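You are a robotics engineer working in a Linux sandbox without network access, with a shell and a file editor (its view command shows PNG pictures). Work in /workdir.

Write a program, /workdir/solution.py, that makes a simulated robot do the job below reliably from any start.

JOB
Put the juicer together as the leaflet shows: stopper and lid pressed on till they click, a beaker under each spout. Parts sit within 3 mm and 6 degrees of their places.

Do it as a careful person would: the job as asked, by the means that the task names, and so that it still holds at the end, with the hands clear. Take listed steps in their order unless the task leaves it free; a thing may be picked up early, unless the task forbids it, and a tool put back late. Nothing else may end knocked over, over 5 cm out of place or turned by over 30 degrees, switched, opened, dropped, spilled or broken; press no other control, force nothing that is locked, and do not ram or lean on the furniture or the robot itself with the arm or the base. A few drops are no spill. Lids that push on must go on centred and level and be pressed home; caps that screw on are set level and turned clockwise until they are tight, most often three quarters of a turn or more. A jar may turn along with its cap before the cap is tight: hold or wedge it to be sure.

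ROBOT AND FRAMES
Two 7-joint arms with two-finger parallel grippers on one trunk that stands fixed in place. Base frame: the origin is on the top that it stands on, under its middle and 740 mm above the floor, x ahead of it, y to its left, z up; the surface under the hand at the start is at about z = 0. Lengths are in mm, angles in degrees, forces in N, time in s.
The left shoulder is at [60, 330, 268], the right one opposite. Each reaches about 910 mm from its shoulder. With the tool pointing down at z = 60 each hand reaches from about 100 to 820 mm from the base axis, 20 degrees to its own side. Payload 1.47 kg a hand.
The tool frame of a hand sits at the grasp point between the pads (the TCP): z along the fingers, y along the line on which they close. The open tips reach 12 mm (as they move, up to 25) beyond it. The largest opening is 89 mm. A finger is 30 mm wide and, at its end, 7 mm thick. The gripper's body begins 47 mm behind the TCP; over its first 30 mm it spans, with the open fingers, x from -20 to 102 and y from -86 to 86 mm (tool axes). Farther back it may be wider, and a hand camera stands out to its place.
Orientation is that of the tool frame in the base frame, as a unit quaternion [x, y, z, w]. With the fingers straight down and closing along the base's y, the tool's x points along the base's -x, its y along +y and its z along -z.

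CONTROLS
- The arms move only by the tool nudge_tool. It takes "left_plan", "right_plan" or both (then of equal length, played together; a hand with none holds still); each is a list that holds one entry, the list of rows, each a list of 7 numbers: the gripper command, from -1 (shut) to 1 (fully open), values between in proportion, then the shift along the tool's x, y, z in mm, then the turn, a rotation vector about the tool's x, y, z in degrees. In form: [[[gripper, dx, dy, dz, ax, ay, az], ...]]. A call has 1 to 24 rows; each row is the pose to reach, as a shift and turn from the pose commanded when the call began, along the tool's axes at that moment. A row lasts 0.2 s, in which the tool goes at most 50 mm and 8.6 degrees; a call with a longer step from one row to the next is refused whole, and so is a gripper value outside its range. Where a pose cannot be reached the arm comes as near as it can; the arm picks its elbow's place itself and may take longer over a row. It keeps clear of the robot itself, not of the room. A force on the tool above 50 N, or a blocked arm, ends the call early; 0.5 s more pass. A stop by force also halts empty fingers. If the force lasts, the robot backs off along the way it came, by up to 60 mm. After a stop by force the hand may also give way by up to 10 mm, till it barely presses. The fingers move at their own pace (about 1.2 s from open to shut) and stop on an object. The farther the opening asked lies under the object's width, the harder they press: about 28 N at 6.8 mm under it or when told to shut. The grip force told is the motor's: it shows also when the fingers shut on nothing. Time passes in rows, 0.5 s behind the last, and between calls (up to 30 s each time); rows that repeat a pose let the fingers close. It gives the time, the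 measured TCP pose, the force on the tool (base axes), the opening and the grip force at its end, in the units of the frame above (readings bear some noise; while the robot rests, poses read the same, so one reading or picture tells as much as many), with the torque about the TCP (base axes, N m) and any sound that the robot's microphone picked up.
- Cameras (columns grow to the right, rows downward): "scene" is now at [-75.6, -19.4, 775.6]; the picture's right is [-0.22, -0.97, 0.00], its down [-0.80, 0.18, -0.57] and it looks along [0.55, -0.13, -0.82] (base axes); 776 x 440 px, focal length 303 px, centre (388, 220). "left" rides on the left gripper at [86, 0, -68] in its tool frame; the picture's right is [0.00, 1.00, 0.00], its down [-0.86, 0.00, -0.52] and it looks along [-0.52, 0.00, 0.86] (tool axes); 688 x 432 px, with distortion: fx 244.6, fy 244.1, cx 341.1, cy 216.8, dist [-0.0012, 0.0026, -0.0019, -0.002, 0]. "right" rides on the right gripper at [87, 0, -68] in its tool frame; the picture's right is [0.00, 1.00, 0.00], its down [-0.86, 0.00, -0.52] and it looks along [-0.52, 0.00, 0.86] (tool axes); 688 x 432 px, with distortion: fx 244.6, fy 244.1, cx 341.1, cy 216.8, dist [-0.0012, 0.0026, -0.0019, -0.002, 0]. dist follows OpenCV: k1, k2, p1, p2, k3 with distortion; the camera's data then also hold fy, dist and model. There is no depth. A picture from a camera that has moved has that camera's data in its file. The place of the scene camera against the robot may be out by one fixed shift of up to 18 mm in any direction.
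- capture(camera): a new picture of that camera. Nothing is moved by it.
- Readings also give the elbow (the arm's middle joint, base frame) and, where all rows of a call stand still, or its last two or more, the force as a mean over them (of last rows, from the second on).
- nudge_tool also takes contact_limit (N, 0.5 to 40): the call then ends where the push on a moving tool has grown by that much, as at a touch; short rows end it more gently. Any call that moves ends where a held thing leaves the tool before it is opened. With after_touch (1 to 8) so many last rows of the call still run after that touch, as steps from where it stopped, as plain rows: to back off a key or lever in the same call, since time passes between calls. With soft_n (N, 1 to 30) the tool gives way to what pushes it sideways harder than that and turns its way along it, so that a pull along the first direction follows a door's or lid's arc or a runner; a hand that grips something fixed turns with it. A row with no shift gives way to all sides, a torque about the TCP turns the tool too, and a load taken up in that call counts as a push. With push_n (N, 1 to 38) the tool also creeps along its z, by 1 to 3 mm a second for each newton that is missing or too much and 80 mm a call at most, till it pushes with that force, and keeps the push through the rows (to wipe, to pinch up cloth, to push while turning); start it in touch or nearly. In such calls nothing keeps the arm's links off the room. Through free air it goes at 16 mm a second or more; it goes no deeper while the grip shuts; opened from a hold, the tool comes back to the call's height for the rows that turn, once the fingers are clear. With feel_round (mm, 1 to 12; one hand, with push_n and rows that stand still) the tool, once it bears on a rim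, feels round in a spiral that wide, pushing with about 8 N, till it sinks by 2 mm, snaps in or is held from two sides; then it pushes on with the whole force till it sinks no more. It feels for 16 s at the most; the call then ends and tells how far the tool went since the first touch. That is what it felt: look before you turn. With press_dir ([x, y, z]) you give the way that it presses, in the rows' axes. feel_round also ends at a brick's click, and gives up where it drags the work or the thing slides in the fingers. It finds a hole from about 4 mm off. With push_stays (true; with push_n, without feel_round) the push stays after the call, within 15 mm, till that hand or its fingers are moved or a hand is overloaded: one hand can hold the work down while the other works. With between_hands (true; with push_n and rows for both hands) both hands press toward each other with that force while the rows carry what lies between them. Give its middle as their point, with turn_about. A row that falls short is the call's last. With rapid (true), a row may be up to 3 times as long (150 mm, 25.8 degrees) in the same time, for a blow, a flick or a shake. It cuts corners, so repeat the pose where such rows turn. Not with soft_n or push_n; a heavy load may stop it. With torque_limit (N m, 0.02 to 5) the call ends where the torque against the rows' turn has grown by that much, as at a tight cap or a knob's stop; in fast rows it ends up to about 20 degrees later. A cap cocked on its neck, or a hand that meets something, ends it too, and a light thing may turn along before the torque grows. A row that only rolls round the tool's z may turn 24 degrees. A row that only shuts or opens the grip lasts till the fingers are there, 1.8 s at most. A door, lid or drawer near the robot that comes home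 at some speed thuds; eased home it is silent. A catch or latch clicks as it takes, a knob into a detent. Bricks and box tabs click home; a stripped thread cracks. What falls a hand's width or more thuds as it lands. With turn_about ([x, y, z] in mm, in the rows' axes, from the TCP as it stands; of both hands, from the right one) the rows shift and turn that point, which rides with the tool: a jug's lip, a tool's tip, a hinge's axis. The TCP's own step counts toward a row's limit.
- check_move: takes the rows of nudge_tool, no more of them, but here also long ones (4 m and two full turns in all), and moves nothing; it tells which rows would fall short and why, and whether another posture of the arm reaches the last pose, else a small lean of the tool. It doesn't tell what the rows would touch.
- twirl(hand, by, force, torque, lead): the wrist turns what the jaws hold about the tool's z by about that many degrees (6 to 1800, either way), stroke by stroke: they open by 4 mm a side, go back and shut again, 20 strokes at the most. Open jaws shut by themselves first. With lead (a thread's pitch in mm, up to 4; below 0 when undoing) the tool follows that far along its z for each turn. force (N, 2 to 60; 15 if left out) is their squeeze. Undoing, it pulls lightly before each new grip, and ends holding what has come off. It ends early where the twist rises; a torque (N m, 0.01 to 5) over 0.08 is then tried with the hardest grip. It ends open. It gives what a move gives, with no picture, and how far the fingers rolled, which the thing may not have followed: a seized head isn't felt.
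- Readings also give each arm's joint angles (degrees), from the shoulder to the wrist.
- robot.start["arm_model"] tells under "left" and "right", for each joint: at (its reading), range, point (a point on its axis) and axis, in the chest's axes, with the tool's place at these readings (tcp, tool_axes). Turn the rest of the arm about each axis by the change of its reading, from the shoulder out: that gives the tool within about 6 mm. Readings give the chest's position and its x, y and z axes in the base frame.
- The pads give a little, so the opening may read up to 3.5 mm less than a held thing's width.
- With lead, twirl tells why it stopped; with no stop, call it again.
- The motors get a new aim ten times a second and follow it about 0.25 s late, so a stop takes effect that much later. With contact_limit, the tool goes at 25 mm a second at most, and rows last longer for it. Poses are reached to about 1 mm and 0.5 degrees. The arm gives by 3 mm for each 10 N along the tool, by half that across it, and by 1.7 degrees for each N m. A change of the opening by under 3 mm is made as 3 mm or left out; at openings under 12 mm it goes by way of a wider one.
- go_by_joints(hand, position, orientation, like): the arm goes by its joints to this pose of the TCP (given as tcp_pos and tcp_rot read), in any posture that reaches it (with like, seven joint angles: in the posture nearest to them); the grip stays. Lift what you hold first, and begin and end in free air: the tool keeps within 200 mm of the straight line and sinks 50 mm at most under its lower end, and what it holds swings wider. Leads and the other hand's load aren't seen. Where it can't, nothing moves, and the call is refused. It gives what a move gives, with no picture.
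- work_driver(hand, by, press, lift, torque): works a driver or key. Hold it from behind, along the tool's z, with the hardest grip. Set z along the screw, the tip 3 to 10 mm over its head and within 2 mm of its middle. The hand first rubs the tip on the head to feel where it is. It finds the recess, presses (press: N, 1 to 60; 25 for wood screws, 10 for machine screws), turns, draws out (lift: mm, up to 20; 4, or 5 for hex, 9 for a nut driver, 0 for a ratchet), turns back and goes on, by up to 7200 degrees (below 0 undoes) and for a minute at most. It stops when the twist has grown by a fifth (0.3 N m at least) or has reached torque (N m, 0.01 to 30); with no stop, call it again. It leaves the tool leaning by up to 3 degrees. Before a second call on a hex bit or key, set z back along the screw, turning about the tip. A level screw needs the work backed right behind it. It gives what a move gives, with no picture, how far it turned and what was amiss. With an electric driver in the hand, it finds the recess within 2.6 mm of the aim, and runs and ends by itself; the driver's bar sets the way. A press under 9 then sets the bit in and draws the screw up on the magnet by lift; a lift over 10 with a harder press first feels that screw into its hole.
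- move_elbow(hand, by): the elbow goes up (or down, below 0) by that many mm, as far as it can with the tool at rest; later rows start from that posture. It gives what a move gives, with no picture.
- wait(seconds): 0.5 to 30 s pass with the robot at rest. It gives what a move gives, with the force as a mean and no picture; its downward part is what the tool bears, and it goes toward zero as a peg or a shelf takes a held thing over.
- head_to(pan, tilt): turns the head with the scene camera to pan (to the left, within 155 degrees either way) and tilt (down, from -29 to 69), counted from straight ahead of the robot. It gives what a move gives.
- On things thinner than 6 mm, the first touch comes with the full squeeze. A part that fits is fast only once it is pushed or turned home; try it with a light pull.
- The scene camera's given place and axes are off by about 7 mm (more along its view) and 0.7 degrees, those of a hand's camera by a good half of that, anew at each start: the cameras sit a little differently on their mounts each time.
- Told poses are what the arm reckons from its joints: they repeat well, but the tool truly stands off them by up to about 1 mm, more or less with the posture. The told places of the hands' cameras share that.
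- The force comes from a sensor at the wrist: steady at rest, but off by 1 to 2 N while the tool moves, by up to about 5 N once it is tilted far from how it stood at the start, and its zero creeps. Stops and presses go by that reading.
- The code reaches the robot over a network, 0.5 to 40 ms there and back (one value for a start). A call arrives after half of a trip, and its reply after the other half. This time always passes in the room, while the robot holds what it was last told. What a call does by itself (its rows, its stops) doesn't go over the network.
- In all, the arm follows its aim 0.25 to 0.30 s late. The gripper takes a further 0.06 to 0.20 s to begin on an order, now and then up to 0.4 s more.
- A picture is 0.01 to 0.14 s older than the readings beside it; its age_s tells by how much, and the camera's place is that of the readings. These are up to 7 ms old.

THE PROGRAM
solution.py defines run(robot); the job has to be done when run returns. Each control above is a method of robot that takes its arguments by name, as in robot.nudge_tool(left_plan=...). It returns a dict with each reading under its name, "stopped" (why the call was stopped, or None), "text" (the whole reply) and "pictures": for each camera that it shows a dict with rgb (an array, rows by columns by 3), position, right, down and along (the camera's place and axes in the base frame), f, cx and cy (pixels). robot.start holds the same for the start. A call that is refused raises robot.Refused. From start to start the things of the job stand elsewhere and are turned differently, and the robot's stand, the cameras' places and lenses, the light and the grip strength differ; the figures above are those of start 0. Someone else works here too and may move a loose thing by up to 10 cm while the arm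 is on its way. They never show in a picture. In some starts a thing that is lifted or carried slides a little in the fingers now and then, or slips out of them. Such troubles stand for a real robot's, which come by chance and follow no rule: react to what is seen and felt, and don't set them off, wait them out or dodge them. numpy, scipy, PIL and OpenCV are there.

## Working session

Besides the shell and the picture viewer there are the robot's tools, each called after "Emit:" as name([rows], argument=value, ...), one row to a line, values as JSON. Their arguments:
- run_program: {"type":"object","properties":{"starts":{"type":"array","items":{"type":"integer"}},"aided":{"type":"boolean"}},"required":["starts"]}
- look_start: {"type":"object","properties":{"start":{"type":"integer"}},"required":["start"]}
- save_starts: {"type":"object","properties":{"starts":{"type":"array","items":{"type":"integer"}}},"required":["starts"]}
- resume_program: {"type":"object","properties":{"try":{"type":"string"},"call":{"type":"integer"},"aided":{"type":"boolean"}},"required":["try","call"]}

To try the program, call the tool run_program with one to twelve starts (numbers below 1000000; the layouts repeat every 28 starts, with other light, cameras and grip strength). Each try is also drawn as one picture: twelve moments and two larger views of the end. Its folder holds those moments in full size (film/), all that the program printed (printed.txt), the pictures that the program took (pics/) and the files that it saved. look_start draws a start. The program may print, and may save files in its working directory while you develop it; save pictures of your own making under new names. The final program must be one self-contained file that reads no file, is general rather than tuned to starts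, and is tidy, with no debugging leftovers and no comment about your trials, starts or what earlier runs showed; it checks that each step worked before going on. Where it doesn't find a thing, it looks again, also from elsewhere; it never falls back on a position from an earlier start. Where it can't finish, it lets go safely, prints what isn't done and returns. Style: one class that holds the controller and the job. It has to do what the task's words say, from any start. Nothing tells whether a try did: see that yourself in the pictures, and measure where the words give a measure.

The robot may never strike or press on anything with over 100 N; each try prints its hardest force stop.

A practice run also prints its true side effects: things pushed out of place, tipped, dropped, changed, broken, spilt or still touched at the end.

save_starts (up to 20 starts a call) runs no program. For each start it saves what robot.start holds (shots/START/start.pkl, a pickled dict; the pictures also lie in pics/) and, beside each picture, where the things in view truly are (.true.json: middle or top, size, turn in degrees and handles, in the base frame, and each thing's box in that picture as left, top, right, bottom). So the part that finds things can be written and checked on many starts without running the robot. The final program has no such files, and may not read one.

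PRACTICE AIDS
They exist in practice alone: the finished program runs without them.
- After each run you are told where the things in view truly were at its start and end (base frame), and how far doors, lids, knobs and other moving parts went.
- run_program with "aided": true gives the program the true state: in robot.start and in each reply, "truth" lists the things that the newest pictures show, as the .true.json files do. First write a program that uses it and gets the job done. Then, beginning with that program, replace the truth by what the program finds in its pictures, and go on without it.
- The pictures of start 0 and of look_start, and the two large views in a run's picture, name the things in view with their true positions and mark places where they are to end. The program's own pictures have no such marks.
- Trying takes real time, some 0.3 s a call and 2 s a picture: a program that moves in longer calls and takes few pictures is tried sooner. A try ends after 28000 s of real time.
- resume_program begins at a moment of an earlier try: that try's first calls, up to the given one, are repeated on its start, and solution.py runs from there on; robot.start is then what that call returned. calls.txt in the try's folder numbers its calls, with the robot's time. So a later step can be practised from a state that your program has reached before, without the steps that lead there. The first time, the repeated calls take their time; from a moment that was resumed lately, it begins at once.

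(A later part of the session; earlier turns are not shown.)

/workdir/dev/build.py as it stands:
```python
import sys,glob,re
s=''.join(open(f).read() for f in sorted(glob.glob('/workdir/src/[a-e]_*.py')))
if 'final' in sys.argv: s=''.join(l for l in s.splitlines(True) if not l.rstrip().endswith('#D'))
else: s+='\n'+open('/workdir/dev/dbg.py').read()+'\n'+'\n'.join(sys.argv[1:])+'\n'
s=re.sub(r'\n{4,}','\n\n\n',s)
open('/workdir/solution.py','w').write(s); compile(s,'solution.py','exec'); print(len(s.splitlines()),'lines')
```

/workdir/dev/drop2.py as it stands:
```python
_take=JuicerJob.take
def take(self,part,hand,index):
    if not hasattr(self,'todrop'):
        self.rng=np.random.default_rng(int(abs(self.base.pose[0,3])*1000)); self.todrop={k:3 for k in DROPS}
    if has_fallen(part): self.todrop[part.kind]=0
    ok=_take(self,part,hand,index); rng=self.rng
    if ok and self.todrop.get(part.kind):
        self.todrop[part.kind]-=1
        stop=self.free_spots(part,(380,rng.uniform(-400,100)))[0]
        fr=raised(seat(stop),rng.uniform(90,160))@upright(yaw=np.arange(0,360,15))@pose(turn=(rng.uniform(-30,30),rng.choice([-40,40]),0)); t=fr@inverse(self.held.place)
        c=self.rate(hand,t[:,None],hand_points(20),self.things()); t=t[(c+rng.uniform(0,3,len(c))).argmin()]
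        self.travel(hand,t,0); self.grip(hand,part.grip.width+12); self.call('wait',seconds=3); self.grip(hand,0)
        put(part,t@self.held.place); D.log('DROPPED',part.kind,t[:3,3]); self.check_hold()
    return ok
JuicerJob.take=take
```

View /workdir/runs/040_start338/film.png

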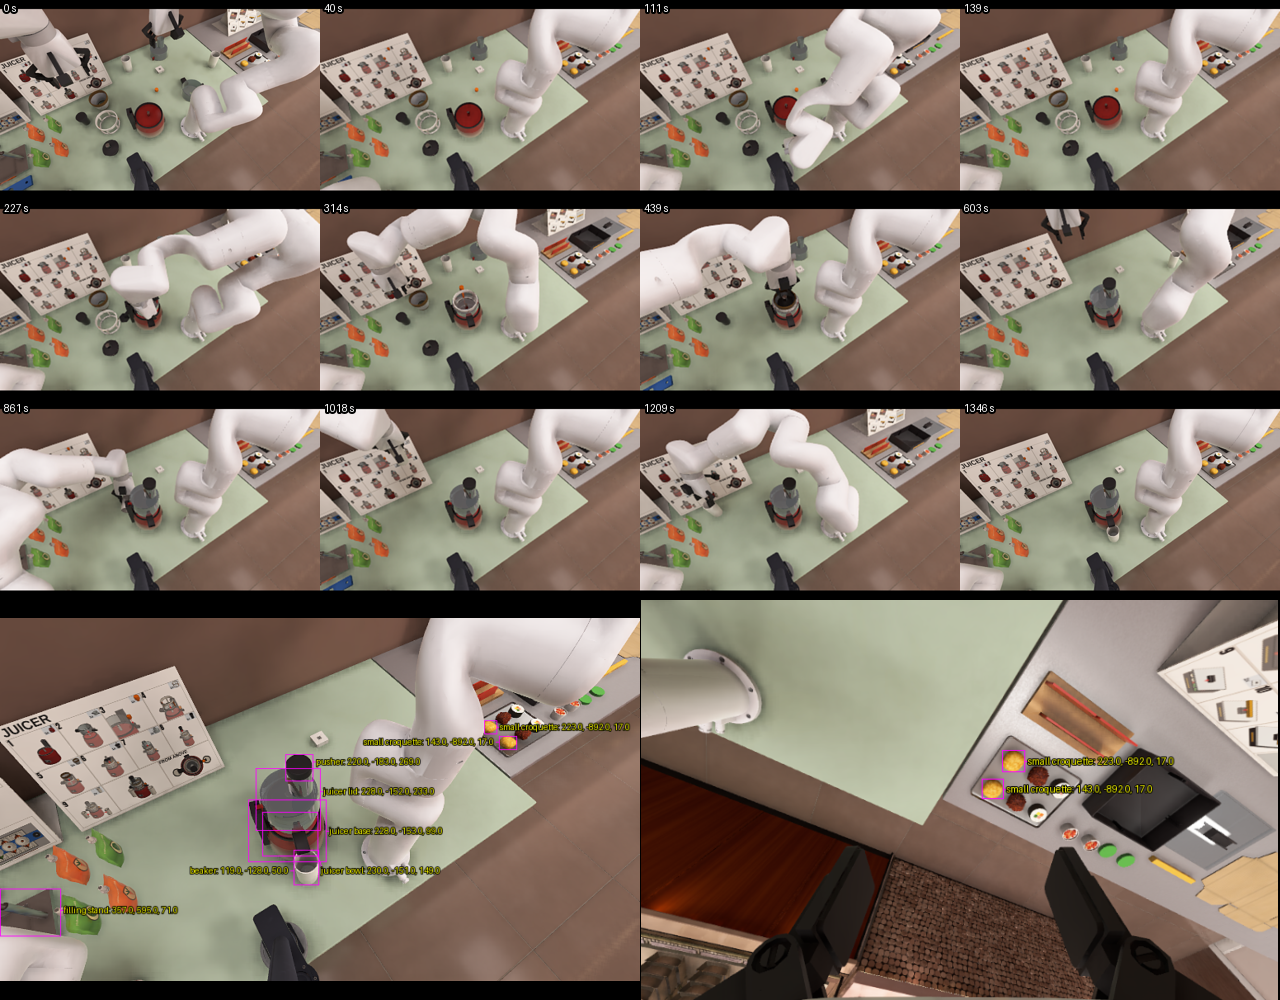

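```bash
cd /workdir && cut -c1-200 runs/040_start338/dbg.txt | grep -v "track\|held" | head -40; cat dev/chk.py
```

```text
[7] recognise beaker 0.01@[ 445.3 -298.3   50. ]t0 0.63@[ 474.  -357.1   40.8]t70
[7] rescue beaker direct 48.86394399119394
[7]   -> 48.86394399119394 ('right', (0, 0, 40), array([460., 160.,   0.,   0.,   0.,   0.]))
[23] carry beaker 3.1 turn 120 [ 0.  0. 44.] [ 0.  0. 44.]
[32] set beaker short [0.2 0.1 0.8] [-0.4, -0.9, 0.5]
[42] sits beaker 1 [258.2 366.9   0. ] tilt 0.0 turn 135.0
[42] plan beaker taking [0. 2.] setting [210.4 209.9]
[42]   push starts [(12, 210), (13, 3), (14, 0), (17, 20), (17, 0), (18, 2), (20, 0), (22, 0)]
[42]   -> right 0.5 lean -15 False
[57] carry beaker 0.0 turn 270 [ 0.  0. 44.] [ 0.  0. 44.]
[65] set beaker short [ 0.1 -0.2  0.8] [-0.8, -0.9, 0.1]
[77] sits beaker 2 [-1.9 70.7  0. ] tilt 0.0 turn -75.0
[77] push right 4.2 [-16.5 -68.8]
[97] sits beaker 2 [-1.1 11.6  0. ] tilt 0.0 turn 0.0
[98] route right 43.8 [(36, 43), (50, 60), (7, 44)]
[116] feeling [133.9 -80.9 270. ] 9.8
[117] feeling [143.3 -84.6 250. ] 9.8
[119] sits beaker 2 [ 0.1 -0.  -0. ] tilt 0.0 turn 0.0
[119] == done beaker clock 1319.2 real 1791 cpu 57
[119]    base [ 227.2 -157.6] -15.01
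[119] feeling [147.5 -77.2 263.9] 9.8
[120] feeling [153.3 -65.9 282. ] 9.8
[121] feeling [159.3 -54.7 299.5] 9.8
[122] feeling [165.5 -43.5 316.4] 9.8
[123] feeling [171.8 -32.5 332.6] 9.8
[124] feeling [178.3 -21.5 348.1] 9.8
[125] feeling [184.9 -10.8 362.9] 9.8
[126] feeling [191.6  -0.3 376.9] 9.8
[127] feeling [198.4  10.1 390.2] 9.8
[134] sits beaker 2 [0. 0. 0.] tilt 0.0 turn 0.0
[134] == done beaker clock 1340.8 real 1829 cpu 58
[134]    base [ 226.1 -156.6] -15.01
import sys,numpy as np
# lines: start bx by byaw | lidx lidy lidz lidyaw | px py pz | sx sy sz | beakers...
def R(a):
    a=np.radians(a); return np.array([[np.cos(a),-np.sin(a)],[np.sin(a),np.cos(a)]])
for line in sys.stdin:
    if not line.strip(): continue
    p=[list(map(float,x.split())) for x in line.split('|')]
    s,bx,by,yaw=p[0]; ax=np.array([bx,by])-R(yaw)@[0,5.4]
    loc=lambda q:R(-yaw)@(np.array(q[:2])-ax)
    out=f'{s:.0f} lid {np.linalg.norm(loc(p[1])-[0,5.5]):.1f} z{p[1][2]:.0f} dyaw {(p[1][3]-yaw+180)%360-180:.0f}'
    out+=f' pusher {np.linalg.norm(loc(p[2])-[0,-27]):.1f} z{p[2][2]:.0f}'
    if p[3]: out+=f' stopper {np.linalg.norm(loc(p[3])-[87,0]):.1f} z{p[3][2]:.0f}'
    for b in p[4:]:
        l=loc(b); out+=f' beaker {np.linalg.norm(l-[np.sign(l[0])*112.7,0]):.1f}'
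    print(out)
```

```bash
cd /workdir && echo "338 228 -153 -15|228 -152 233 -15|220 -183 269|310 -181 161|335 -187|119 -128" | python3 dev/chk.py; python3 dev/build.py "MAXFAIL=16; DROPS=['beaker','auger','pusher']" "$(cat dev/drop2.py)"
```

```text
338 lid 0.9 z233 dyaw 0 pusher 1.4 z269 stopper 0.7 z161 beaker 0.6 beaker 1.6
2326 lines
```

Emit:
run_program(starts=[30,37,44,51], aided=true)

```text
start 30: the program ran to its end; ended at 1268 s after 713 calls; force stops 0; side effects: none; picture: runs/041_start30/film.png
truly, at the start (base frame, mm): juicer base middle [189.0, -142.0, 99.0], turned -16.0 degrees; juicer bowl middle [226.0, -458.0, 31.0], turned 174.0 degrees; wiper cage middle [299.0, 34.0, 36.0], turned -85.0 degrees; strainer middle [432.0, 22.0, 43.0], turned 87.0 degrees; auger middle [168.0, 71.0, 49.0], turned 100.0 degrees; pusher middle [379.0, 134.0, 39.0], turned 87.0 degrees; beaker middle [600.0, -219.0, 50.0], turned -103.0 degrees; beaker middle [336.0, -706.0, 50.0], turned 156.0 degrees; spout stopper middle [351.0, -287.0, 13.0], turned -53.0 degrees; juicer lid middle [614.0, -460.0, 58.0], turned 26.0 degrees; stopper holder middle [483.0, -390.0, 8.0], turned -90.0 degrees; leaflet middle [644.0, 125.0, 133.0], turned -90.0 degrees; empty kale pouch middle [428.0, 270.0, 60.0], turned 0.0 degrees; empty carrot pouch middle [293.0, 270.0, 60.0], turned 0.0 degrees
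truly, at the end (base frame, mm): juicer base middle [227.0, -152.0, 99.0], turned -15.0 degrees; juicer bowl middle [230.0, -150.0, 149.0], turned -16.0 degrees; wiper cage middle [226.0, -155.0, 159.0], turned -15.0 degrees; strainer middle [226.0, -156.0, 166.0], turned -35.0 degrees; auger middle [225.0, -156.0, 172.0], turned 83.0 degrees; pusher middle [218.0, -182.0, 268.0], turned 180.0 degrees; beaker middle [334.0, -186.0, 50.0], turned -127.0 degrees; beaker middle [117.0, -127.0, 50.0], turned -179.0 degrees; spout stopper middle [309.0, -180.0, 161.0], turned 37.0 degrees; juicer lid middle [227.0, -151.0, 232.0], turned -15.0 degrees; small croquette middle [223.0, -892.0, 17.0], turned -90.0 degrees; filling stand middle [357.0, 595.0, 71.0], turned -90.0 degrees; small croquette middle [143.0, -892.0, 17.0], turned -90.0 degrees
auger: the auger slipped out of the fingers
auger: no hand can bring the auger to its place
pusher: the pusher slipped out of the fingers
beaker: the beaker slipped out of the fingers
beaker: the right hand is held up on its way
The juicer is put together.

start 37: the program ran to its end; ended at 2249 s after 1202 calls; force stops 0; side effects: pf pouch0 tipped; pf pouch2 tipped; picture: runs/041_start37/film.png
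truly, at the start (base frame, mm): juicer base middle [205.0, -161.0, 99.0], turned -64.0 degrees; juicer bowl middle [345.0, -411.0, 31.0], turned -96.0 degrees; wiper cage middle [290.0, 103.0, 36.0], turned -86.0 degrees; strainer middle [450.0, 30.0, 43.0], turned 89.0 degrees; auger middle [223.0, 231.0, 49.0], turned -160.0 degrees; pusher middle [158.0, 1.0, 39.0], turned 99.0 degrees; beaker middle [444.0, 293.0, 50.0], turned 5.0 degrees; beaker middle [450.0, -590.0, 50.0], turned 33.0 degrees; spout stopper middle [225.0, -380.0, 13.0], turned 30.0 degrees; juicer lid middle [497.0, -130.0, 58.0], turned -56.0 degrees; leaflet middle [641.0, 206.0, 133.0], turned -92.0 degrees; empty kale pouch middle [428.0, 370.0, 60.0], turned 0.0 degrees; stopper holder middle [483.0, -290.0, 8.0], turned -90.0 degrees; empty carrot pouch middle [293.0, 370.0, 60.0], turned 0.0 degrees
truly, at the end (base frame, mm): juicer base middle [205.0, -161.0, 99.0], turned -64.0 degrees; juicer bowl middle [209.0, -161.0, 149.0], turned -65.0 degrees; pusher middle [177.0, -172.0, 269.0], turned 68.0 degrees; beaker middle [153.0, -60.0, 50.0], turned 44.0 degrees; beaker middle [248.0, -264.0, 50.0], turned 32.0 degrees; spout stopper middle [238.0, -241.0, 161.0], turned 10.0 degrees; juicer lid middle [206.0, -159.0, 233.0], turned -65.0 degrees; small croquette middle [222.0, -792.0, 17.0], turned -90.0 degrees; short divider middle [329.0, -860.0, 27.0], turned -90.0 degrees; chicken bite middle [223.0, -861.0, 20.0], turned -90.0 degrees; small croquette middle [142.0, -792.0, 17.0], turned -90.0 degrees; filling stand middle [357.0, 695.0, 71.0], turned -90.0 degrees; long divider middle [377.0, -860.0, 27.0], turned -90.0 degrees; chicken bite middle [143.0, -861.0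, 20.0], turned -90.0 degrees; steel food tray middle [183.0, -860.0, 6.0], turned -90.0 degrees; divider holder middle [353.0, -860.0, 7.0], turned -90.0 degrees
auger: the auger slipped out of the fingers
pusher: the pusher slipped out of the fingers
pusher: the pusher slipped out of the fingers
beaker: the beaker slipped out of the fingers
beaker: the right hand is held up on its way
beaker: the right arm did not get there: stopped (right hand): the held thing left the tool; the commanded pose is now the measured one
beaker: the beaker did not come away
beaker: the right hand is held up on its way
beaker: the right arm did not get there: stopped (right hand): the held thing left the tool; the commanded pose is now the measured one
beaker: the left arm did not get there: stopped (left hand): the held thing left the tool; the commanded pose is now the measured one
The juicer is put together.

start 44: the program ran to its end; ended at 1498 s after 843 calls; force stops 0; side effects: none; picture: runs/041_start44/film.png
truly, at the start (base frame, mm): juicer base middle [420.0, -160.0, 99.0], turned 87.0 degrees; juicer bowl middle [308.0, -387.0, 31.0], turned 72.0 degrees; wiper cage middle [167.0, -147.0, 36.0], turned -2.0 degrees; strainer middle [318.0, 22.0, 43.0], turned 84.0 degrees; auger middle [449.0, 39.0, 49.0], turned -143.0 degrees; pusher middle [331.0, 124.0, 39.0], turned 179.0 degrees; beaker middle [167.0, 148.0, 50.0], turned 50.0 degrees; beaker middle [311.0, -712.0, 50.0], turned -98.0 degrees; spout stopper middle [654.0, -246.0, 13.0], turned 69.0 degrees; juicer lid middle [532.0, -524.0, 58.0], turned -66.0 degrees; empty kale pouch middle [428.0, 270.0, 60.0], turned 0.0 degrees; empty carrot pouch middle [293.0, 270.0, 60.0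], turned 0.0 degrees; leaflet middle [641.0, 140.0, 133.0], turned -92.0 degrees; stopper holder middle [483.0, -390.0, 8.0], turned -90.0 degrees; empty carrot pouch middle [428.0, 355.0, 60.0], turned 0.0 degrees; empty kale pouch middle [293.0, 355.0, 60.0], turned 0.0 degrees
truly, at the end (base frame, mm): juicer base middle [419.0, -159.0, 99.0], turned 86.0 degrees; juicer bowl middle [417.0, -157.0, 149.0], turned 85.0 degrees; pusher middle [450.0, -162.0, 268.0], turned -129.0 degrees; beaker middle [430.0, -47.0, 50.0], turned 111.0 degrees; beaker middle [417.0, -272.0, 50.0], turned 109.0 degrees; spout stopper middle [431.0, -73.0, 161.0], turned -163.0 degrees; juicer lid middle [419.0, -159.0, 232.0], turned 86.0 degrees; small croquette middle [223.0, -892.0, 17.0], turned -90.0 degrees; filling stand middle [357.0, 595.0, 71.0], turned -90.0 degrees; small croquette middle [143.0, -892.0, 17.0], turned -90.0 degrees
auger: the auger slipped out of the fingers
auger: the auger slipped out of the fingers
auger: the auger slipped out of the fingers
pusher: the pusher slipped out of the fingers
pusher: the beaker slipped out of the fingers
pusher: the pusher does not go into its place
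The juicer is put together.

start 51: the program ran to its end; ended at 1447 s after 724 calls; force stops 0; side effects: pf pouch2 was pushed out of place; picture: runs/041_start51/film.png
truly, at the start (base frame, mm): juicer base middle [219.0, -80.0, 99.0], turned 158.0 degrees; juicer bowl middle [271.0, -322.0, 31.0], turned 157.0 degrees; wiper cage middle [91.0, 108.0, 36.0], turned -2.0 degrees; strainer middle [460.0, 115.0, 43.0], turned -112.0 degrees; auger middle [199.0, 278.0, 49.0], turned 98.0 degrees; pusher middle [337.0, 110.0, 39.0], turned -62.0 degrees; beaker middle [388.0, 280.0, 50.0], turned 152.0 degrees; beaker middle [288.0, -608.0, 50.0], turned 163.0 degrees; spout stopper middle [572.0, -241.0, 13.0], turned -140.0 degrees; juicer lid middle [599.0, -462.0, 58.0], turned 84.0 degrees; empty carrot pouch middle [293.0, 370.0, 60.0], turned 0.0 degrees; empty kale pouch middle [428.0, 370.0, 60.0], turned 0.0 degrees; stopper holder middle [483.0, -290.0, 8.0], turned -90.0 degrees; leaflet middle [642.0, 200.0, 133.0], turned -90.0 degrees; empty kale pouch middle [293.0, 455.0, 60.0], turned 0.0 degrees; empty carrot pouch middle [428.0, 455.0, 60.0], turned 0.0 degrees
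truly, at the end (base frame, mm): juicer base middle [257.0, -60.0, 99.0], turned 158.0 degrees; juicer bowl middle [254.0, -62.0, 149.0], turned 158.0 degrees; pusher middle [270.0, -31.0, 268.0], turned -56.0 degrees; beaker middle [327.0, 325.0, 27.0], turned -154.0 degrees; beaker middle [288.0, -608.0, 50.0], turned 163.0 degrees; spout stopper middle [179.0, -22.0, 161.0], turned -173.0 degrees; juicer lid middle [257.0, -61.0, 232.0], turned 157.0 degrees; empty carrot pouch middle [286.0, 396.0, 60.0], turned 69.0 degrees; empty kale pouch middle [292.0, 478.0, 60.0], turned 3.0 degrees; empty kale pouch middle [428.0, 370.0, 60.0], turned 0.0 degrees; empty carrot pouch middle [428.0, 455.0, 60.0], turned 0.0 degrees; filling stand middle [357.0, 695.0, 71.0], turned -90.0 degrees; thumb nut middle [483.0, 650.0, 10.0], turned -90.0 degrees; leaflet middle [642.0, 200.0, 133.0], turned -90.0 degrees; blue bridge middle [240.0, 695.0, 5.0], turned -90.0 degrees; small croquette middle [222.0, -792.0, 17.0], turned -90.0 degrees
auger: the auger slipped out of the fingers
auger: the auger slipped out of the fingers
auger: the auger did not come away
pusher: the left hand is held up on its way
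pusher: the pusher does not go into its place
beaker: the beaker did not come away
beaker: no hand can bring the beaker to its place
beaker: no hand can bring the beaker to its place
beaker: no hand can bring the beaker to its place
beaker: no hand can bring the beaker to its place
beaker: no hand can bring the beaker to its place
beaker: no hand can bring the beaker to its place
beaker: no hand can bring the beaker to its place
beaker: no hand can bring the beaker to its place
beaker: no hand can bring the beaker to its place
beaker: no hand can bring the beaker to its place
beaker: no hand can bring the beaker to its place
ABORT too many troubles
```

```bash
cd /workdir && cp dev/solution_final_a.py solution.py && ls runs | tail -6; for s in 37 51; do echo "=== $s"; grep -v "track\|\] held\|feeling\|  press" runs/041_start$s/dbg.txt | awk '/== done lid/{f=1} f' | cut -c1-230 | head -90; done
```

```text
039_start349
040_start338
041_start30
041_start37
041_start44
041_start51
=== 37
[278] == done lid clock 419.1 real 845 cpu 76
[278]    base [ 201.7 -161.7] -64.54
[278] plan pusher taking [0. 2.] setting [1.  0.8]
[278]   -> right 1.2 lean -15 True
[298] heard thud
[300] DROPPED pusher [ 397.9 -207.9  177. ]
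[300] TROUBLE the pusher slipped out of the fingers
[308] recognise pusher 0.03@[ 386.8 -186.2   39. ]t0 0.69@[ 394.5 -204.8   39. ]t0 0.34@[ 399.9 -203.9   38.3]t180 0.00@[ 100.  -130.    22.3]t84 0.01@[ 30.1 -87.8  22.3]t84 0.34@[ 400.2 -203.5   38.3]t180 0.00@[ 177.6 -172.   269
[308] plan pusher taking [0. 2.] setting [1.  0.8]
[308]   -> right 1.2 lean -15 True
[330] DROPPED pusher [ 406.5 -233.2  164.1]
[330] TROUBLE the pusher slipped out of the fingers
[338] recognise pusher -0.00@[ 380.5 -243.3   39. ]t0 0.19@[ 253.7 -255.1   39. ]t0 0.04@[ 306.1 -258.    39. ]t0 0.62@[ 247.8 -255.7   38.3]t180 0.00@[ 107.7 -111.4   22.3]t84 0.00@[ 82.  -58.   22.3]t84 0.00@[ 177.6 -172.   269.
[338] rescue pusher direct 240.38297929383867
[338]   -> 22.605583944840483 ('right', (0, 0, 30), array([432.6,  47.4,  18. ,  79. ,  32.7,  36.6]))
[354] carry pusher 9.7 turn 30 [ 22.5 -22.5   9.6] [-25.   25.2  33.7]
[370] set pusher short [ 0.5  0.1 -0.2] [-0.4, 1.0, 0.4]
[382] recognise pusher 0.07@[465.8  18.6  39. ]t0 0.09@[447.4  11.3  39. ]t0 0.02@[539.1  75.7  39. ]t0 0.65@[460.7  21.2  22.3]t84 0.16@[440.3 355.5  22.3]t84 0.19@[456.2 383.9  22.3]t84 0.00@[ 177.6 -172.   269. ]t0
[382] rescue pusher direct 4.0175487215797085
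[382]   -> 4.0175487215797085 ('right', (0, 0, 69), array([460.,  20.,   0.,   0.,   0.,   0.]))
[398] carry pusher 0.8 turn 45 [ 0.  0. 40.] [ 0.  0. 40.]
[409] set pusher short [-0.  -0.1 -0.8] [0.2, 0.4, -0.5]
[413] plan pusher taking [0. 2.] setting [1.  0.8]
[413]   -> right 1.2 lean -15 True
[430] carry pusher 0.7 turn 255 [ 0.  0. 44.] [ 0.  0. 44.]
[438] set pusher short [ 0.2 -0.3 -0.1] [0.7, -1.7, 0.7]
[443] sits pusher 1 [-0.1 -0.  -1.5] tilt 0.6 turn -105.0
[443] == done pusher clock 725.9 real 1414 cpu 159
[443]    base [ 201. -161.] -64.54
[443] plan beaker taking [  0. 310.] setting [  4.3 210.7]
[443]   -> right 5.3 lean -30 True
[464] heard thud
[466] DROPPED beaker [383.3 -76.9 220.5]
[466] TROUBLE the beaker slipped out of the fingers
[474] recognise beaker 0.03@[ 398. -119.   50.]t0 0.57@[ 329.3 -166.8   27.1]t88 0.16@[ 147.5 -262.6   27.1]t88
[474] rescue beaker direct 209.40640183560876
[474]   -> 28.413512459497028 ('right', (0, 0, 40), array([340. ,  50. ,  25.6,  88.3,   0. ,   0. ]))
[491] carry beaker 5.2 turn 0 [  0.  -38.    7.1] [  0.  -38.    7.1]
[500] set beaker short [-0.3  0.1  0. ] [0.6, 0.8, 0.6]
[512] recognise beaker 0.06@[345.5   3.1  50. ]t0 0.65@[337.3   0.3  27.1]t88 0.65@[337.3   0.3  27.1]t88 0.03@[  56.1 -182.8   27.1]t88 0.11@[275.9 359.5  27.1]t88
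[512] rescue beaker direct 5.165130555770837
[512]   -> 5.165130555770837 ('right', (0, 0, 80), array([ 540., -100.,    0.,    0.,    0.,    0.]))
[528] carry beaker 0.9 turn 210 [ 0.  0. 44.] [ 0.  0. 44.]
[539] heard thud
[540] STOPPED nudge_tool stopped in row 1 (right hand): the held thing left the tool; the commanded pose is now the measured one [444.7 -74.3 201.6]
[540] TROUBLE the right hand is held up on its way
[549] recognise beaker 0.00@[418.1 -74.4  50. ]t0 0.62@[352.9  35.3  27.1]t88 0.62@[352.8  35.3  27.1]t88 0.12@[-31.   69.6  27.1]t88
[549] rescue beaker direct 2.794792549006734
[549]   -> 2.794792549006734 ('right', (0, 0, 80), array([320., 240.,   0.,   0.,   0.,   0.]))
[564] carry beaker 0.1 turn 210 [ 0.  0. 44.] [ 0.  0. 44.]
[573] set beaker short [ 0.4 -0.1  2. ] [-1.4, -0.5, -0.2]
[583] sits beaker 0 [-423.6  279.8    0. ] tilt 0.0 turn -85.5
[589] recognise beaker 0.00@[323.6 232.5  50. ]t0 0.63@[316.7 218.   27.1]t88 0.14@[273.  508.3  27.1]t88
[589] rescue beaker direct 2.7927895186998586
[589]   -> 2.7927895186998586 ('right', (0, 0, 80), array([320., 240.,   0.,   0.,   0.,   0.]))
[605] carry beaker 0.3 turn 225 [ 0.  0. 44.] [ 0.  0. 44.]
[627] set beaker short [-0.1  0.6 -0.6] [-1.2, -1.4, -0.8]
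[637] sits beaker 1 [-425.9  279.3    0. ] tilt 0.0 turn -70.5
[637] plan beaker taking [0.  2.2] setting [  4.3 210.7]
[637]   -> right 5.3 lean -30 True
[653] carry beaker 3.0 turn 30 [ 35.7 -41.8   6. ] [-0.  0. 44.]
[655] STOPPED go_by_joints stopped (right hand): the held thing left the tool; the commanded pose is now the measured one [479.9 -94.4 282.2]
[655] heard thud
[655] LANDED right [-0.3  7.6  0.1 -0.6  0.1  3.4] [ 33.7   2.7  -2.6 104.4  -4.   75.4 -44.9] [ 30.1   1.8   0.  105.6  -3.6  74.9 -42.6]
[655] TROUBLE the right arm did not get there: stopped (right hand): the held thing left the tool; the commanded pose is now the measured one
[663] recognise beaker 0.05@[484.9 -67.9  50. ]t0 0.71@[501.2  10.9  27.1]t88 0.71@[501.2  10.9  27.1]t88 0.33@[422.1 357.7  27.1]t88 0.20@[410.2 391.5  27.1]t88
[663] rescue beaker direct inf
[663]   -> inf None
[663] rescue beaker direct inf
[663]   -> inf None
[663] rake beaker [(23, 9, 'left', array([-5.2, 29.5])), (16, 8, 'left', array([-12.2,  68.9])), (8, 6, 'left', array([-15.,  26.])), (3, 7, 'left', array([-35. ,  60.6])), (3, 8, 'left', array([-23. ,  19.3])), (-1, 11, 'left', a
[668] LANDED left [ 0.3 -0.5 -0.4  0.2  0.   0.1] [-27.2   1.9  23.7  88.  -15.4  84.9  -7.3] [ -4.2   1.7   0.   88.  -14.4  84.7  -8. ]
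[687] recognise beaker 0.06@[449.8  53.8  50. ]t0 0.67@[453.2  39.3  27.1]t88 0.17@[ 495.7 -260.2   27.1]t88
[687] rescue beaker direct 7.146435899257234
[687]   -> 7.146435899257234 ('right', (0, 0, 80), array([320., 240.,   0.,   0.,   0.,   0.]))
[705] STOPPED nudge_tool stopped in row 4 (right hand): the held thing left the tool; the commanded pose is now the measured one [482.   95.6 127. ]
[705] TROUBLE the beaker did not come away
[715] recognise beaker 0.05@[458.7  78.   50. ]t0 0.66@[499.4  99.3  27.1]t88 0.23@[444.1 432.   27.1]t88 0.23@[440.8 355.7  37.5]t111
[715] rescue beaker direct 222.99954738476913
[715]   -> 92.12379540266119 ('right', (0, 0, 40), array([340. ,  50. ,  25.6,  88.3,   0. ,   0. ]))
[731] carry beaker 4.6 turn 0 [  0.  -38.    7.1] [  0.  -38.    7.1]
[740] set beaker short [ 0.3  0.7 -1.6] [0.6, 0.5, 0.4]
[752] recognise beaker 0.06@[345.8   5.2  50. ]t0 0.21@[ 397.7 -198.7   50. ]t0 0.66@[338.8   1.9  27.1]t88 0.18@[687.4 -57.   27.1]t88 0.03@[  34.3 -203.1   27.1]t88 0.15@[301.1 363.1  27.1]t88
[752] rescue beaker direct 5.547949174992622
[752]   -> 5.547949174992622 ('right', (0, 0, 80), array([320., 240.,   0.,   0.,   0.,   0.]))
[768] carry beaker 213.4 turn 225 [ 0.  0. 44.] [ 0.  0. 44.]
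[768] carry beaker 211.1 turn 225 [ 0.  0. 44.] [ 0.  0. 44.]
[768] carry beaker 9.2 turn 225 [ 0.  0. 44.] [ 0.  0. 44.]
[784] STOPPED nudge_tool stopped in row 4 (right hand): the held thing left the tool; the commanded pose is now the measured one [320.1 181.5 253.6]
[784] heard thud
=== 51
[426] == done lid clock 741.5 real 1436 cpu 180
[426]    base [258.8 -55.6] 158.36
[426] plan pusher taking [4.2 2. ] setting [0.8 0.8]
[426]   -> left 2.8 lean 0 True
[448] STOPPED nudge_tool stopped in row 4 (left hand): the held thing left the tool; the commanded pose is now the measured one [457.6  48.8 301.5]
[448] heard thud
[448] TROUBLE the left hand is held up on its way
[458] recognise pusher -0.00@[453.5  40.9  39. ]t0 0.02@[ 343.2 -132.3   39. ]t0 0.08@[392.6   3.4  39. ]t0 0.60@[393.7  -5.2  22.3]t84 0.03@[117.8 -93.9  22.3]t84 0.00@[270.3 -31.3 269. ]t0
[458] rescue pusher direct 19.229413857627005
[458]   -> 19.229413857627005 ('left', (0, 0, 69), array([270.3, -31.3, 230. ,   0. ,   0. , 155.4]))
[473] carry pusher 3.5 turn 180 [ 0.  0. 40.] [ 0.  0. 40.]
[481] set pusher short [ 0.1 -0.1 49.3] [0.7, 1.6, 0.9]
[483] carry pusher 216.6 turn 270 [-0.  0. 40.] [-0.  0. 40.]
[483] carry pusher 213.6 turn 270 [-0.  0. 40.] [-0.  0. 40.]
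[483] carry pusher 22.7 turn 180 [-0.  0. 40.] [-0.  0. 40.]
[496] set pusher short [ 0.2  0.5 48.8] [0.9, 1.5, 0.8]
[499] carry pusher 264.2 turn 30 [-0.  0. 40.] [-0.  0. 40.]
[499] carry pusher 228.9 turn 180 [-0.  0. 40.] [-0.  0. 40.]
[499] carry pusher 23.3 turn 195 [-0.  0. 40.] [-0.  0. 40.]
[512] set pusher short [ 0.5  0.7 48.2] [1.2, 0.3, -0.3]
[515] carry pusher 229.6 turn 180 [-0.  0. 40.] [-0.  0. 40.]
[515] carry pusher 219.9 turn 180 [-0.  0. 40.] [-0.  0. 40.]
[515] carry pusher 14.1 turn 180 [-0.  0. 40.] [-0.  0. 40.]
[524] set pusher short [ 1.4  1.  47.2] [1.1, 3.7, 1.2]
[526] carry pusher 229.6 turn 180 [-0.  0. 40.] [-0.  0. 40.]
[526] carry pusher 219.9 turn 180 [-0.  0. 40.] [-0.  0. 40.]
[526] carry pusher 14.1 turn 180 [-0.  0. 40.] [-0.  0. 40.]
[536] set pusher short [ 0.1  0.8 48.6] [0.9, 2.6, 0.8]
[539] carry pusher 226.8 turn 180 [-0.  0. 40.] [-0.  0. 40.]
[539] carry pusher 217.7 turn 180 [-0.  0. 40.] [-0.  0. 40.]
[539] carry pusher 12.3 turn 180 [-0.  0. 40.] [-0.  0. 40.]
[549] set pusher short [ 0.1  0.4 50.2] [0.1, 1.1, 1.1]
[551] TROUBLE the pusher does not go into its place
[552] carry pusher 304.7 turn 180 [ 0.  0. 40.] [ 0.  0. 40.]
[552] carry pusher 304.7 turn 180 [ 0.  0. 40.] [ 0.  0. 40.]
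[552] carry pusher 304.7 turn 180 [ 0.  0. 40.] [ 0.  0. 40.]
[553] carry pusher 305.7 turn 255 [ 0.  0. 40.] [ 0.  0. 40.]
[553] carry pusher 305.7 turn 255 [ 0.  0. 40.] [ 0.  0. 40.]
[553] carry pusher 305.7 turn 255 [ 0.  0. 40.] [ 0.  0. 40.]
[554] carry pusher 359.8 turn 255 [ 0.  0. 40.] [ 0.  0. 40.]
[554] carry pusher 351.9 turn 255 [ 0.  0. 40.] [ 0.  0. 40.]
[554] carry pusher 346.2 turn 255 [ 0.  0. 40.] [ 0.  0. 40.]
[555] carry pusher 359.4 turn 285 [ 0.  0. 40.] [ 0.  0. 40.]
[555] carry pusher 351.5 turn 285 [ 0.  0. 40.] [ 0.  0. 40.]
[555] carry pusher 345.7 turn 285 [ 0.  0. 40.] [ 0.  0. 40.]
[556] carry pusher 358.6 turn 120 [ 0.  0. 40.] [ 0.  0. 40.]
[556] carry pusher 350.7 turn 120 [ 0.  0. 40.] [ 0.  0. 40.]
[556] carry pusher 345.0 turn 120 [ 0.  0. 40.] [ 0.  0. 40.]
[596] recognise pusher 0.09@[ 92.2 -41.4  39. ]t0 0.09@[359.8 -63.   39. ]t0 0.13@[ -47.3 -207.3   22.3]t84 0.00@[270.3 -31.3 269. ]t0
[631] recognise holder 0.02@[172.2   8.1   8. ]t0
[631] survey wall [745, 995] {'right': array([ 0.6, -1.2,  1.5,  0.2, -0.3, -0.3]), 'left': array([-2.3,  1.9, -2.1,  0.1,  0.5, -0.2])}
[631]      beaker 0.84@[ 287.9 -608.2   50. ]t0 -0.0 next [0.19, 0.1, 0.2, 0.13]
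[631]      pusher 0.82@[271.6 -30.9 268.5]t1 -27.0 next [0.32, 0.17, 0.15, 0.21, 0.25, 0.14]
[631]      beaker 0.73@[389.8 280.5  50. ]t0 -0.0 next [0.19, 0.1, 0.2, 0.13]
[631]      leaflet [547.5 200. ] 0.0
[631]      leaflet [546.5 694.5] 0.0
[632] sits pusher 1 [-0.6 -1.4 -1.2] tilt 1.2 turn 177.7
[632] == done pusher clock 1066.9 real 2057 cpu 250
[632]    base [260.  -54.8] 158.36
[632] plan beaker taking [2.2 0. ] setting [210.4  27.3]
[632]   push starts [(15, 11), (16, 2), (20, 0), (25, 15), (25, 6), (26, 4), (27, 0), (29, 0)]
[632]   -> right 4.3 lean -15 False
[651] STOPPED nudge_tool stopped in row 2 (right hand): the held thing left the tool; the commanded pose is now the measured one [389.4 277.8 185.2]
[651] TROUBLE the beaker did not come away
[662] recognise beaker -0.00@[391.6 272.2  50. ]t0 0.73@[327.3 325.6  27.1]t88 0.12@[272.1 508.6  27.1]t88 0.09@[301.3 404.4  27.1]t88 0.12@[455.8 479.3  27.1]t88
[662] rescue beaker direct inf
[662]   -> inf None
[662] rescue beaker direct inf
[662]   -> inf None
[662] rake beaker []
[662] TROUBLE no hand can bring the beaker to its place
[668] recognise beaker 0.06@[334.4 328.3  50. ]t0 0.07@[526.3 353.9  50. ]t0 0.07@[483.9 228.7  50. ]t0 0.06@[478.5 176.1  50. ]t0 0.64@[327.7 326.6  27.1]t88 0.35@[-47.1 245.4  46.1]t92 0.11@[289.1 414.   27.1]t88 0.10@[277.8 478
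[668] rescue beaker direct inf
[668]   -> inf None
[668] rescue beaker direct inf
[668]   -> inf None
[668] rake beaker []
[668] TROUBLE no hand can bring the beaker to its place
[674] recognise beaker 0.07@[330.6 332.3  50. ]t0 0.11@[525.3 186.   50. ]t0 0.09@[488.8 216.8  50. ]t0 0.64@[327.5 326.5  27.1]t88 0.30@[-42.6 252.4  27.1]t88 0.12@[280.4 414.6  27.1]t88 0.24@[-33.1 452.1  41.7]t92
[674] rescue beaker direct inf
[674]   -> inf None
[674] rescue beaker direct inf
[674]   -> inf None
[674] rake beaker []
[674] TROUBLE no hand can bring the beaker to its place
[680] recognise beaker 0.06@[334.9 331.2  50. ]t0 0.10@[528.  185.9  50. ]t0 0.14@[404.3 526.5  50. ]t0 0.63@[327.7 326.5  27.1]t88 0.27@[-42.9 250.6  27.1]t88 0.12@[282.2 418.1  27.1]t88 0.23@[-29.8 451.8  44.4]t92
[680] rescue beaker direct inf
[680]   -> inf None
[680] rescue beaker direct inf
[680]   -> inf None
```

View /workdir/runs/041_start51/film.png

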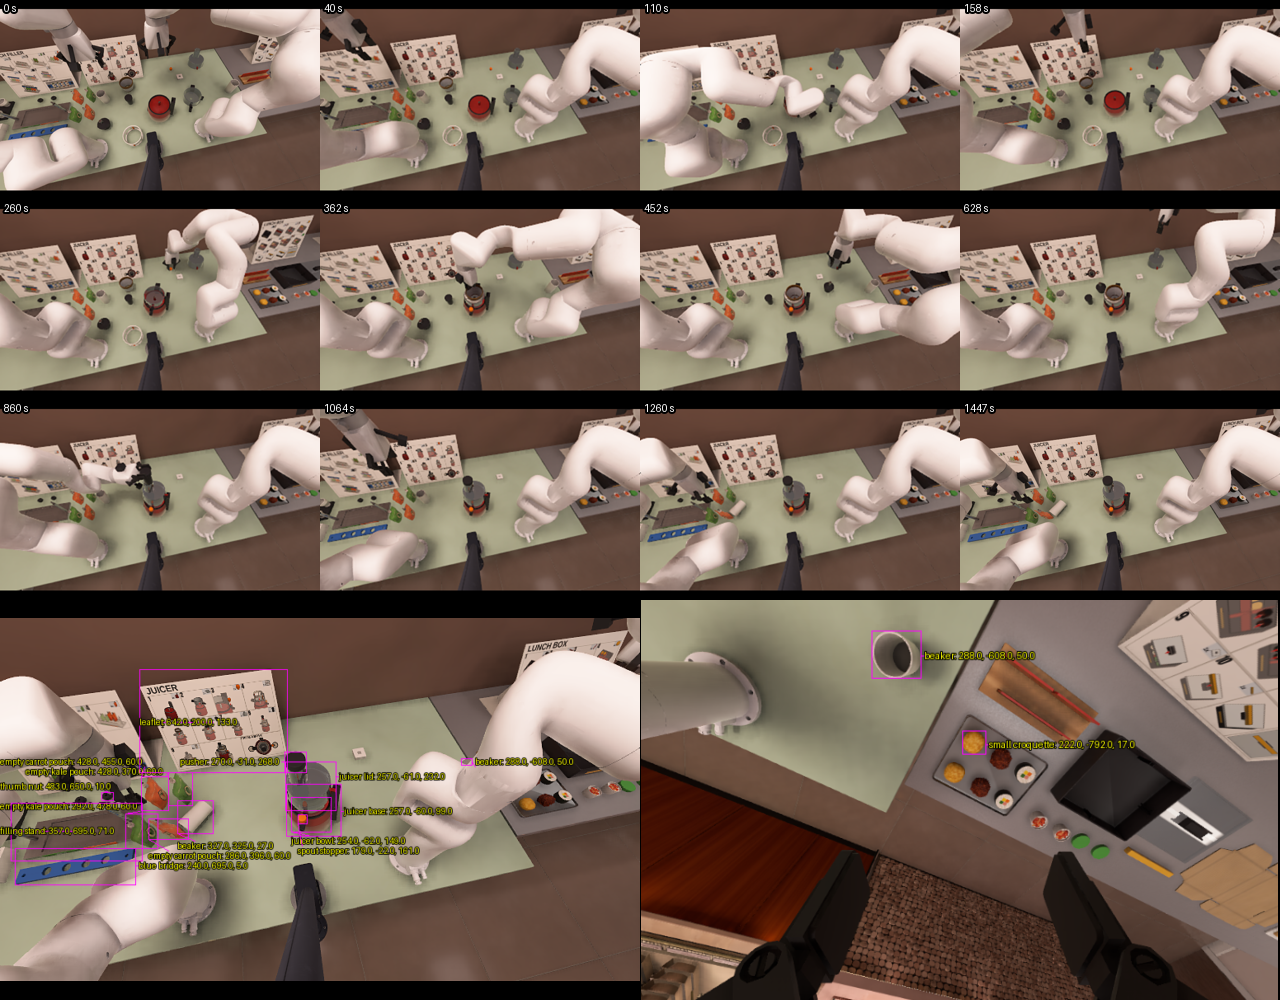

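View /workdir/runs/041_start37/film.png

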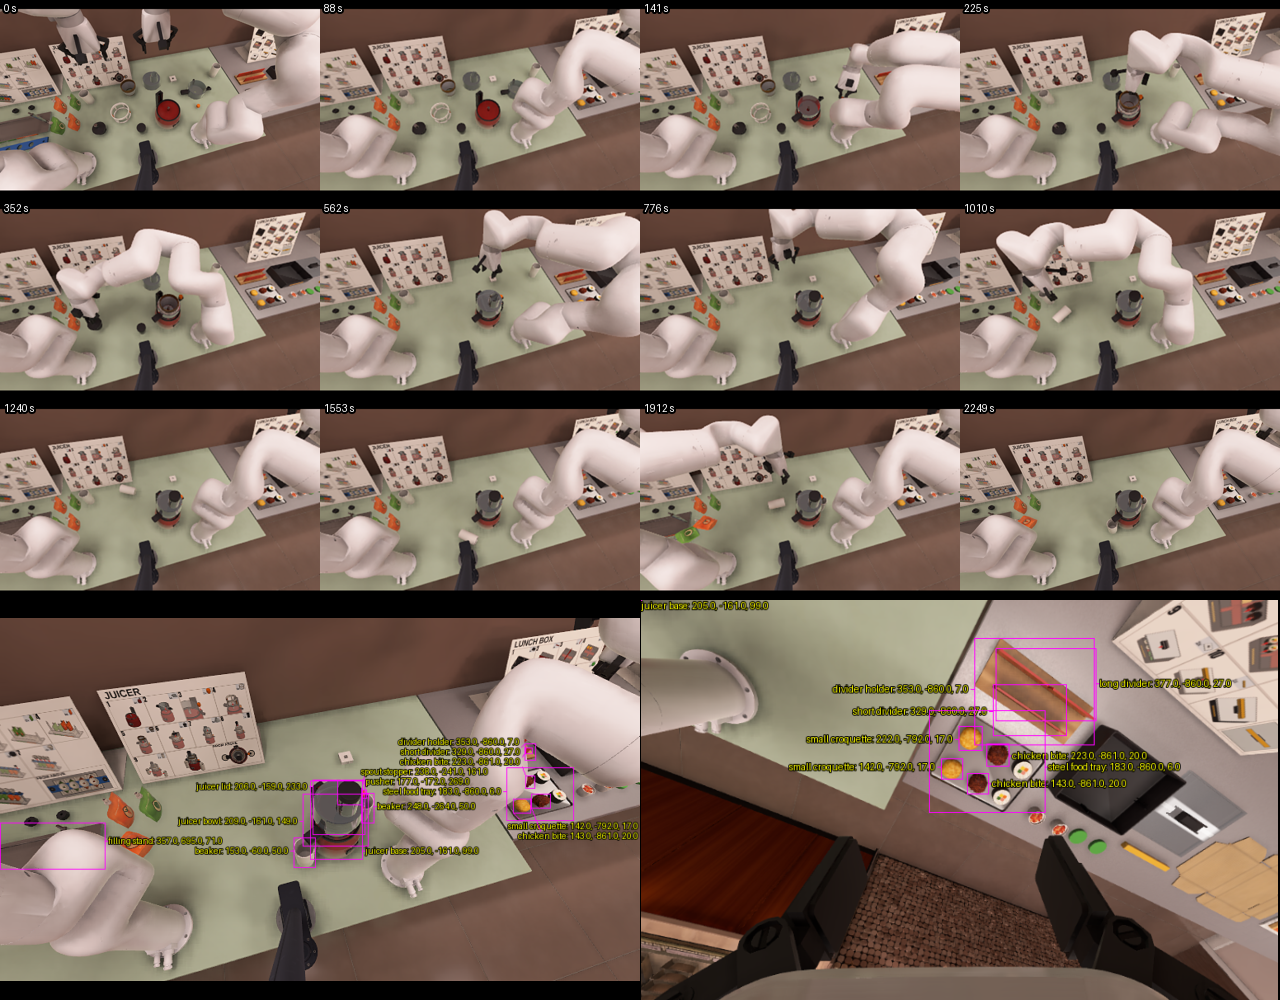

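```bash
cd /workdir && grep -v "track\|\] held\|feeling\|  press" runs/041_start37/dbg.txt | awk -F'[][]' '$2>=784' | cut -c1-210 | head -70; ls runs/041_start37/film; awk '$2>1540 && $2<1920' runs/041_start37/calls.txt | sed -n '1p;$p'
```

```text
[784] STOPPED nudge_tool stopped in row 4 (right hand): the held thing left the tool; the commanded pose is now the measured one [320.1 181.5 253.6]
[784] heard thud
[784] TROUBLE the right hand is held up on its way
[792] recognise beaker 0.00@[303.5 164.9  50. ]t0 0.51@[83.3  9.3 27.1]t88 0.51@[83.3  9.2 27.1]t88
[792] rescue beaker direct inf
[792]   -> inf None
[792] rescue beaker direct inf
[792]   -> inf None
[792] rake beaker [(106, 4, 'right', array([ -5.2, -29.5])), (113, 6, 'right', array([-12.2, -68.9])), (102, 3, 'right', array([  5.2, -29.5])), (103, 5, 'right', array([ 12.2, -68.9])), (100, 4, 'right', array
[817] recognise beaker 0.01@[117.9 -54.1  50. ]t0 0.08@[ 28.4 192.6  50. ]t0 0.08@[103.7 -28.3  50. ]t0 0.64@[109.6 -24.7  27.1]t88 0.01@[ 335.  -260.1   27.1]t88
[817] rescue beaker direct 232.69447909782355
[817]   -> 23.02415261987343 ('left', (0, 0, 40), array([340. ,  50. ,  25.6,  88.3,   0. ,   0. ]))
[838] carry beaker 5.5 turn 0 [  0.  -38.    7.1] [  0.  -38.    7.1]
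[847] set beaker short [0.6 0.3 0.7] [0.0, 0.5, -0.3]
[859] recognise beaker 0.07@[347.6   3.6  50. ]t0 0.66@[340.4   2.   27.1]t88 0.66@[340.4   2.   27.1]t88 0.16@[ 484.2 -264.6   27.1]t88
[859] rescue beaker direct 3.6200369257501457
[859]   -> 3.6200369257501457 ('left', (0, 0, 80), array([ 360., -220.,    0.,    0.,    0.,    0.]))
[875] carry beaker 0.2 turn 315 [ 0.  0. 44.] [ 0.  0. 44.]
[884] set beaker short [ 0.6 -0.7 -1.6] [-0.3, -0.2, 0.2]
[895] sits beaker 2 [ 10.1 118.1  -0. ] tilt 0.0 turn 19.5
[895] push left 7.6 [-111.   -41.6]
[915] LANDED left [-0.4 -0.3  0.  -0.2 -0.2  0.1] [-42.8  -2.7 -21.6  88.   -0.8  94.5 -94.3] [-65.1  -2.4   0.   87.9   0.   94.5 -95.1]
[918] sits beaker 2 [ 0.7 12.3 -0. ] tilt 0.0 turn 0.0
[943] sits beaker 2 [-0.4 -0.1  0. ] tilt 0.0 turn -0.0
[943] == done beaker clock 1788.2 real 2942 cpu 479
[943]    base [ 200.7 -160.8] -64.54
[943] plan beaker taking [5.4 2.4] setting [ 8.9 13.5]
[943]   -> right 14.4 lean -30 True
[959] carry beaker 7.8 turn 255 [-10.   54.1   6. ] [-0.  0. 44.]
[961] STOPPED go_by_joints stopped (right hand): the held thing left the tool; the commanded pose is now the measured one [340.4 221.1 379.9]
[961] heard thud
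[961] LANDED right [ 199.2  221.8  195.5    0.1   -0.6 -159.5] [ 50.2  18.3   4.1  75.8  26.9  75.3 108.6] [ 82.5   1.5   0.  122.   -9.   85.4 -14.9]
[961] TROUBLE the right arm did not get there: stopped (right hand): the held thing left the tool; the commanded pose is now the measured one
[973] recognise beaker 0.01@[330.2 214.2  50. ]t0 0.10@[472.9  76.7  50. ]t0 0.70@[251.6 296.5  27.1]t88 0.20@[249.  516.9  27.1]t88
[973] rescue beaker direct 276.77844890961995
[973]   -> 47.024562096403976 ('left', (0, 0, 40), array([340. ,  50. ,  25.6,  88.3,   0. ,   0. ]))
[989] carry beaker 3.7 turn 0 [  0.  -38.    7.1] [  0.  -38.    7.1]
[999] set beaker short [ 0.7 -0.3  0.9] [0.1, 0.2, 0.2]
[1011] recognise beaker 0.08@[341.9   1.   50. ]t0 0.17@[ 398.9 -199.8   50. ]t0 0.66@[335.2   1.4  27.1]t88 0.66@[335.2   1.4  27.1]t88 0.15@[ 214.4 -345.5   27.1]t88 0.16@[ 482.4 -265.1   27.1]t88
[1011] rescue beaker direct 8.060469202987584
[1011]   -> 8.060469202987584 ('left', (0, 0, 80), array([ 540., -100.,    0.,    0.,    0.,    0.]))
[1027] carry beaker 5.2 turn 45 [ 0.  0. 44.] [ 0.  0. 44.]
[1046] STOPPED go_by_joints stopped (left hand): the held thing left the tool; the commanded pose is now the measured one [534.8 -95.  177.4]
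[1046] heard thud
[1046] TROUBLE the left arm did not get there: stopped (left hand): the held thing left the tool; the commanded pose is now the measured one
[1061] recognise beaker -0.02@[ 546.9 -105.6   50. ]t0 0.11@[527.3 138.6  50. ]t0 0.63@[ 558.3 -192.9   27.1]t88 0.63@[ 558.4 -192.9   27.1]t88
[1061] rescue beaker direct 13.71419338078875
[1061]   -> 13.71419338078875 ('right', (0, 0, 40), array([340.,   0.,   0.,   0.,   0.,   0.]))
[1077] carry beaker 3.5 turn 45 [ 0.  0. 44.] [ 0.  0. 44.]
[1086] set beaker short [ 0.2  0.3 -0.4] [0.0, -0.6, -0.1]
[1098] sits beaker 2 [ 25.7 196.3   0. ] tilt 0.0 turn 109.5
[1098] plan beaker taking [0. 2.] setting [27.9 13.2]
[1098]   push starts [(15, 3), (15, 5), (15, 4), (15, 2), (16, 0), (16, 2), (16, 2), (16, 0)]
[1098]   -> left 17.1 lean -30 True
[1100] LANDED right [-0.4  0.   0.  -0.3  0.1  0. ] [-44.8  -2.8 -19.6  88.2  -1.   94.2 -94.4] [-65.1  -2.3   0.   87.9   0.   94.5 -95.1]
[1117] carry beaker 13.2 turn 315 [-23.6  49.7   6. ] [-0.  0. 44.]
[1125] set beaker short [-0.4  0.4  0.6] [-0.2, -0.6, 0.0]
[1138] sits beaker 2 [-5.6 -1.1  0. ] tilt 0.0 turn -45.0
[1138] push left 10.2 [ 3.4 -4.6]
[1159] sits beaker 2 [-3.3  0.   0. ] tilt 0.0 turn 0.0
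[1180] sits beaker 2 [-0.7  0.8  0. ] tilt 0.0 turn 0.0
[1180] == done beaker clock 2206.3 real 3473 cpu 561
[1180]    base [ 202.4 -161.7] -64.54
[1196] sits beaker 2 [-0.3 -0.1 -0. ] tilt 0.0 turn 0.0
[1196] == done beaker clock 2242.8 real 3518 cpu 564
[1196]    base [ 200.7 -160.6] -64.55
00_0s.png
01_88s.png
02_141s.png
03_225s.png
04_352s.png
05_562s.png
06_776s.png
07_1010s.png
08_1240s.png
09_1553s.png
10_1912s.png
11_2249s.png
818 1546.8 s go_by_joints
1011 1915.6 s capture
```

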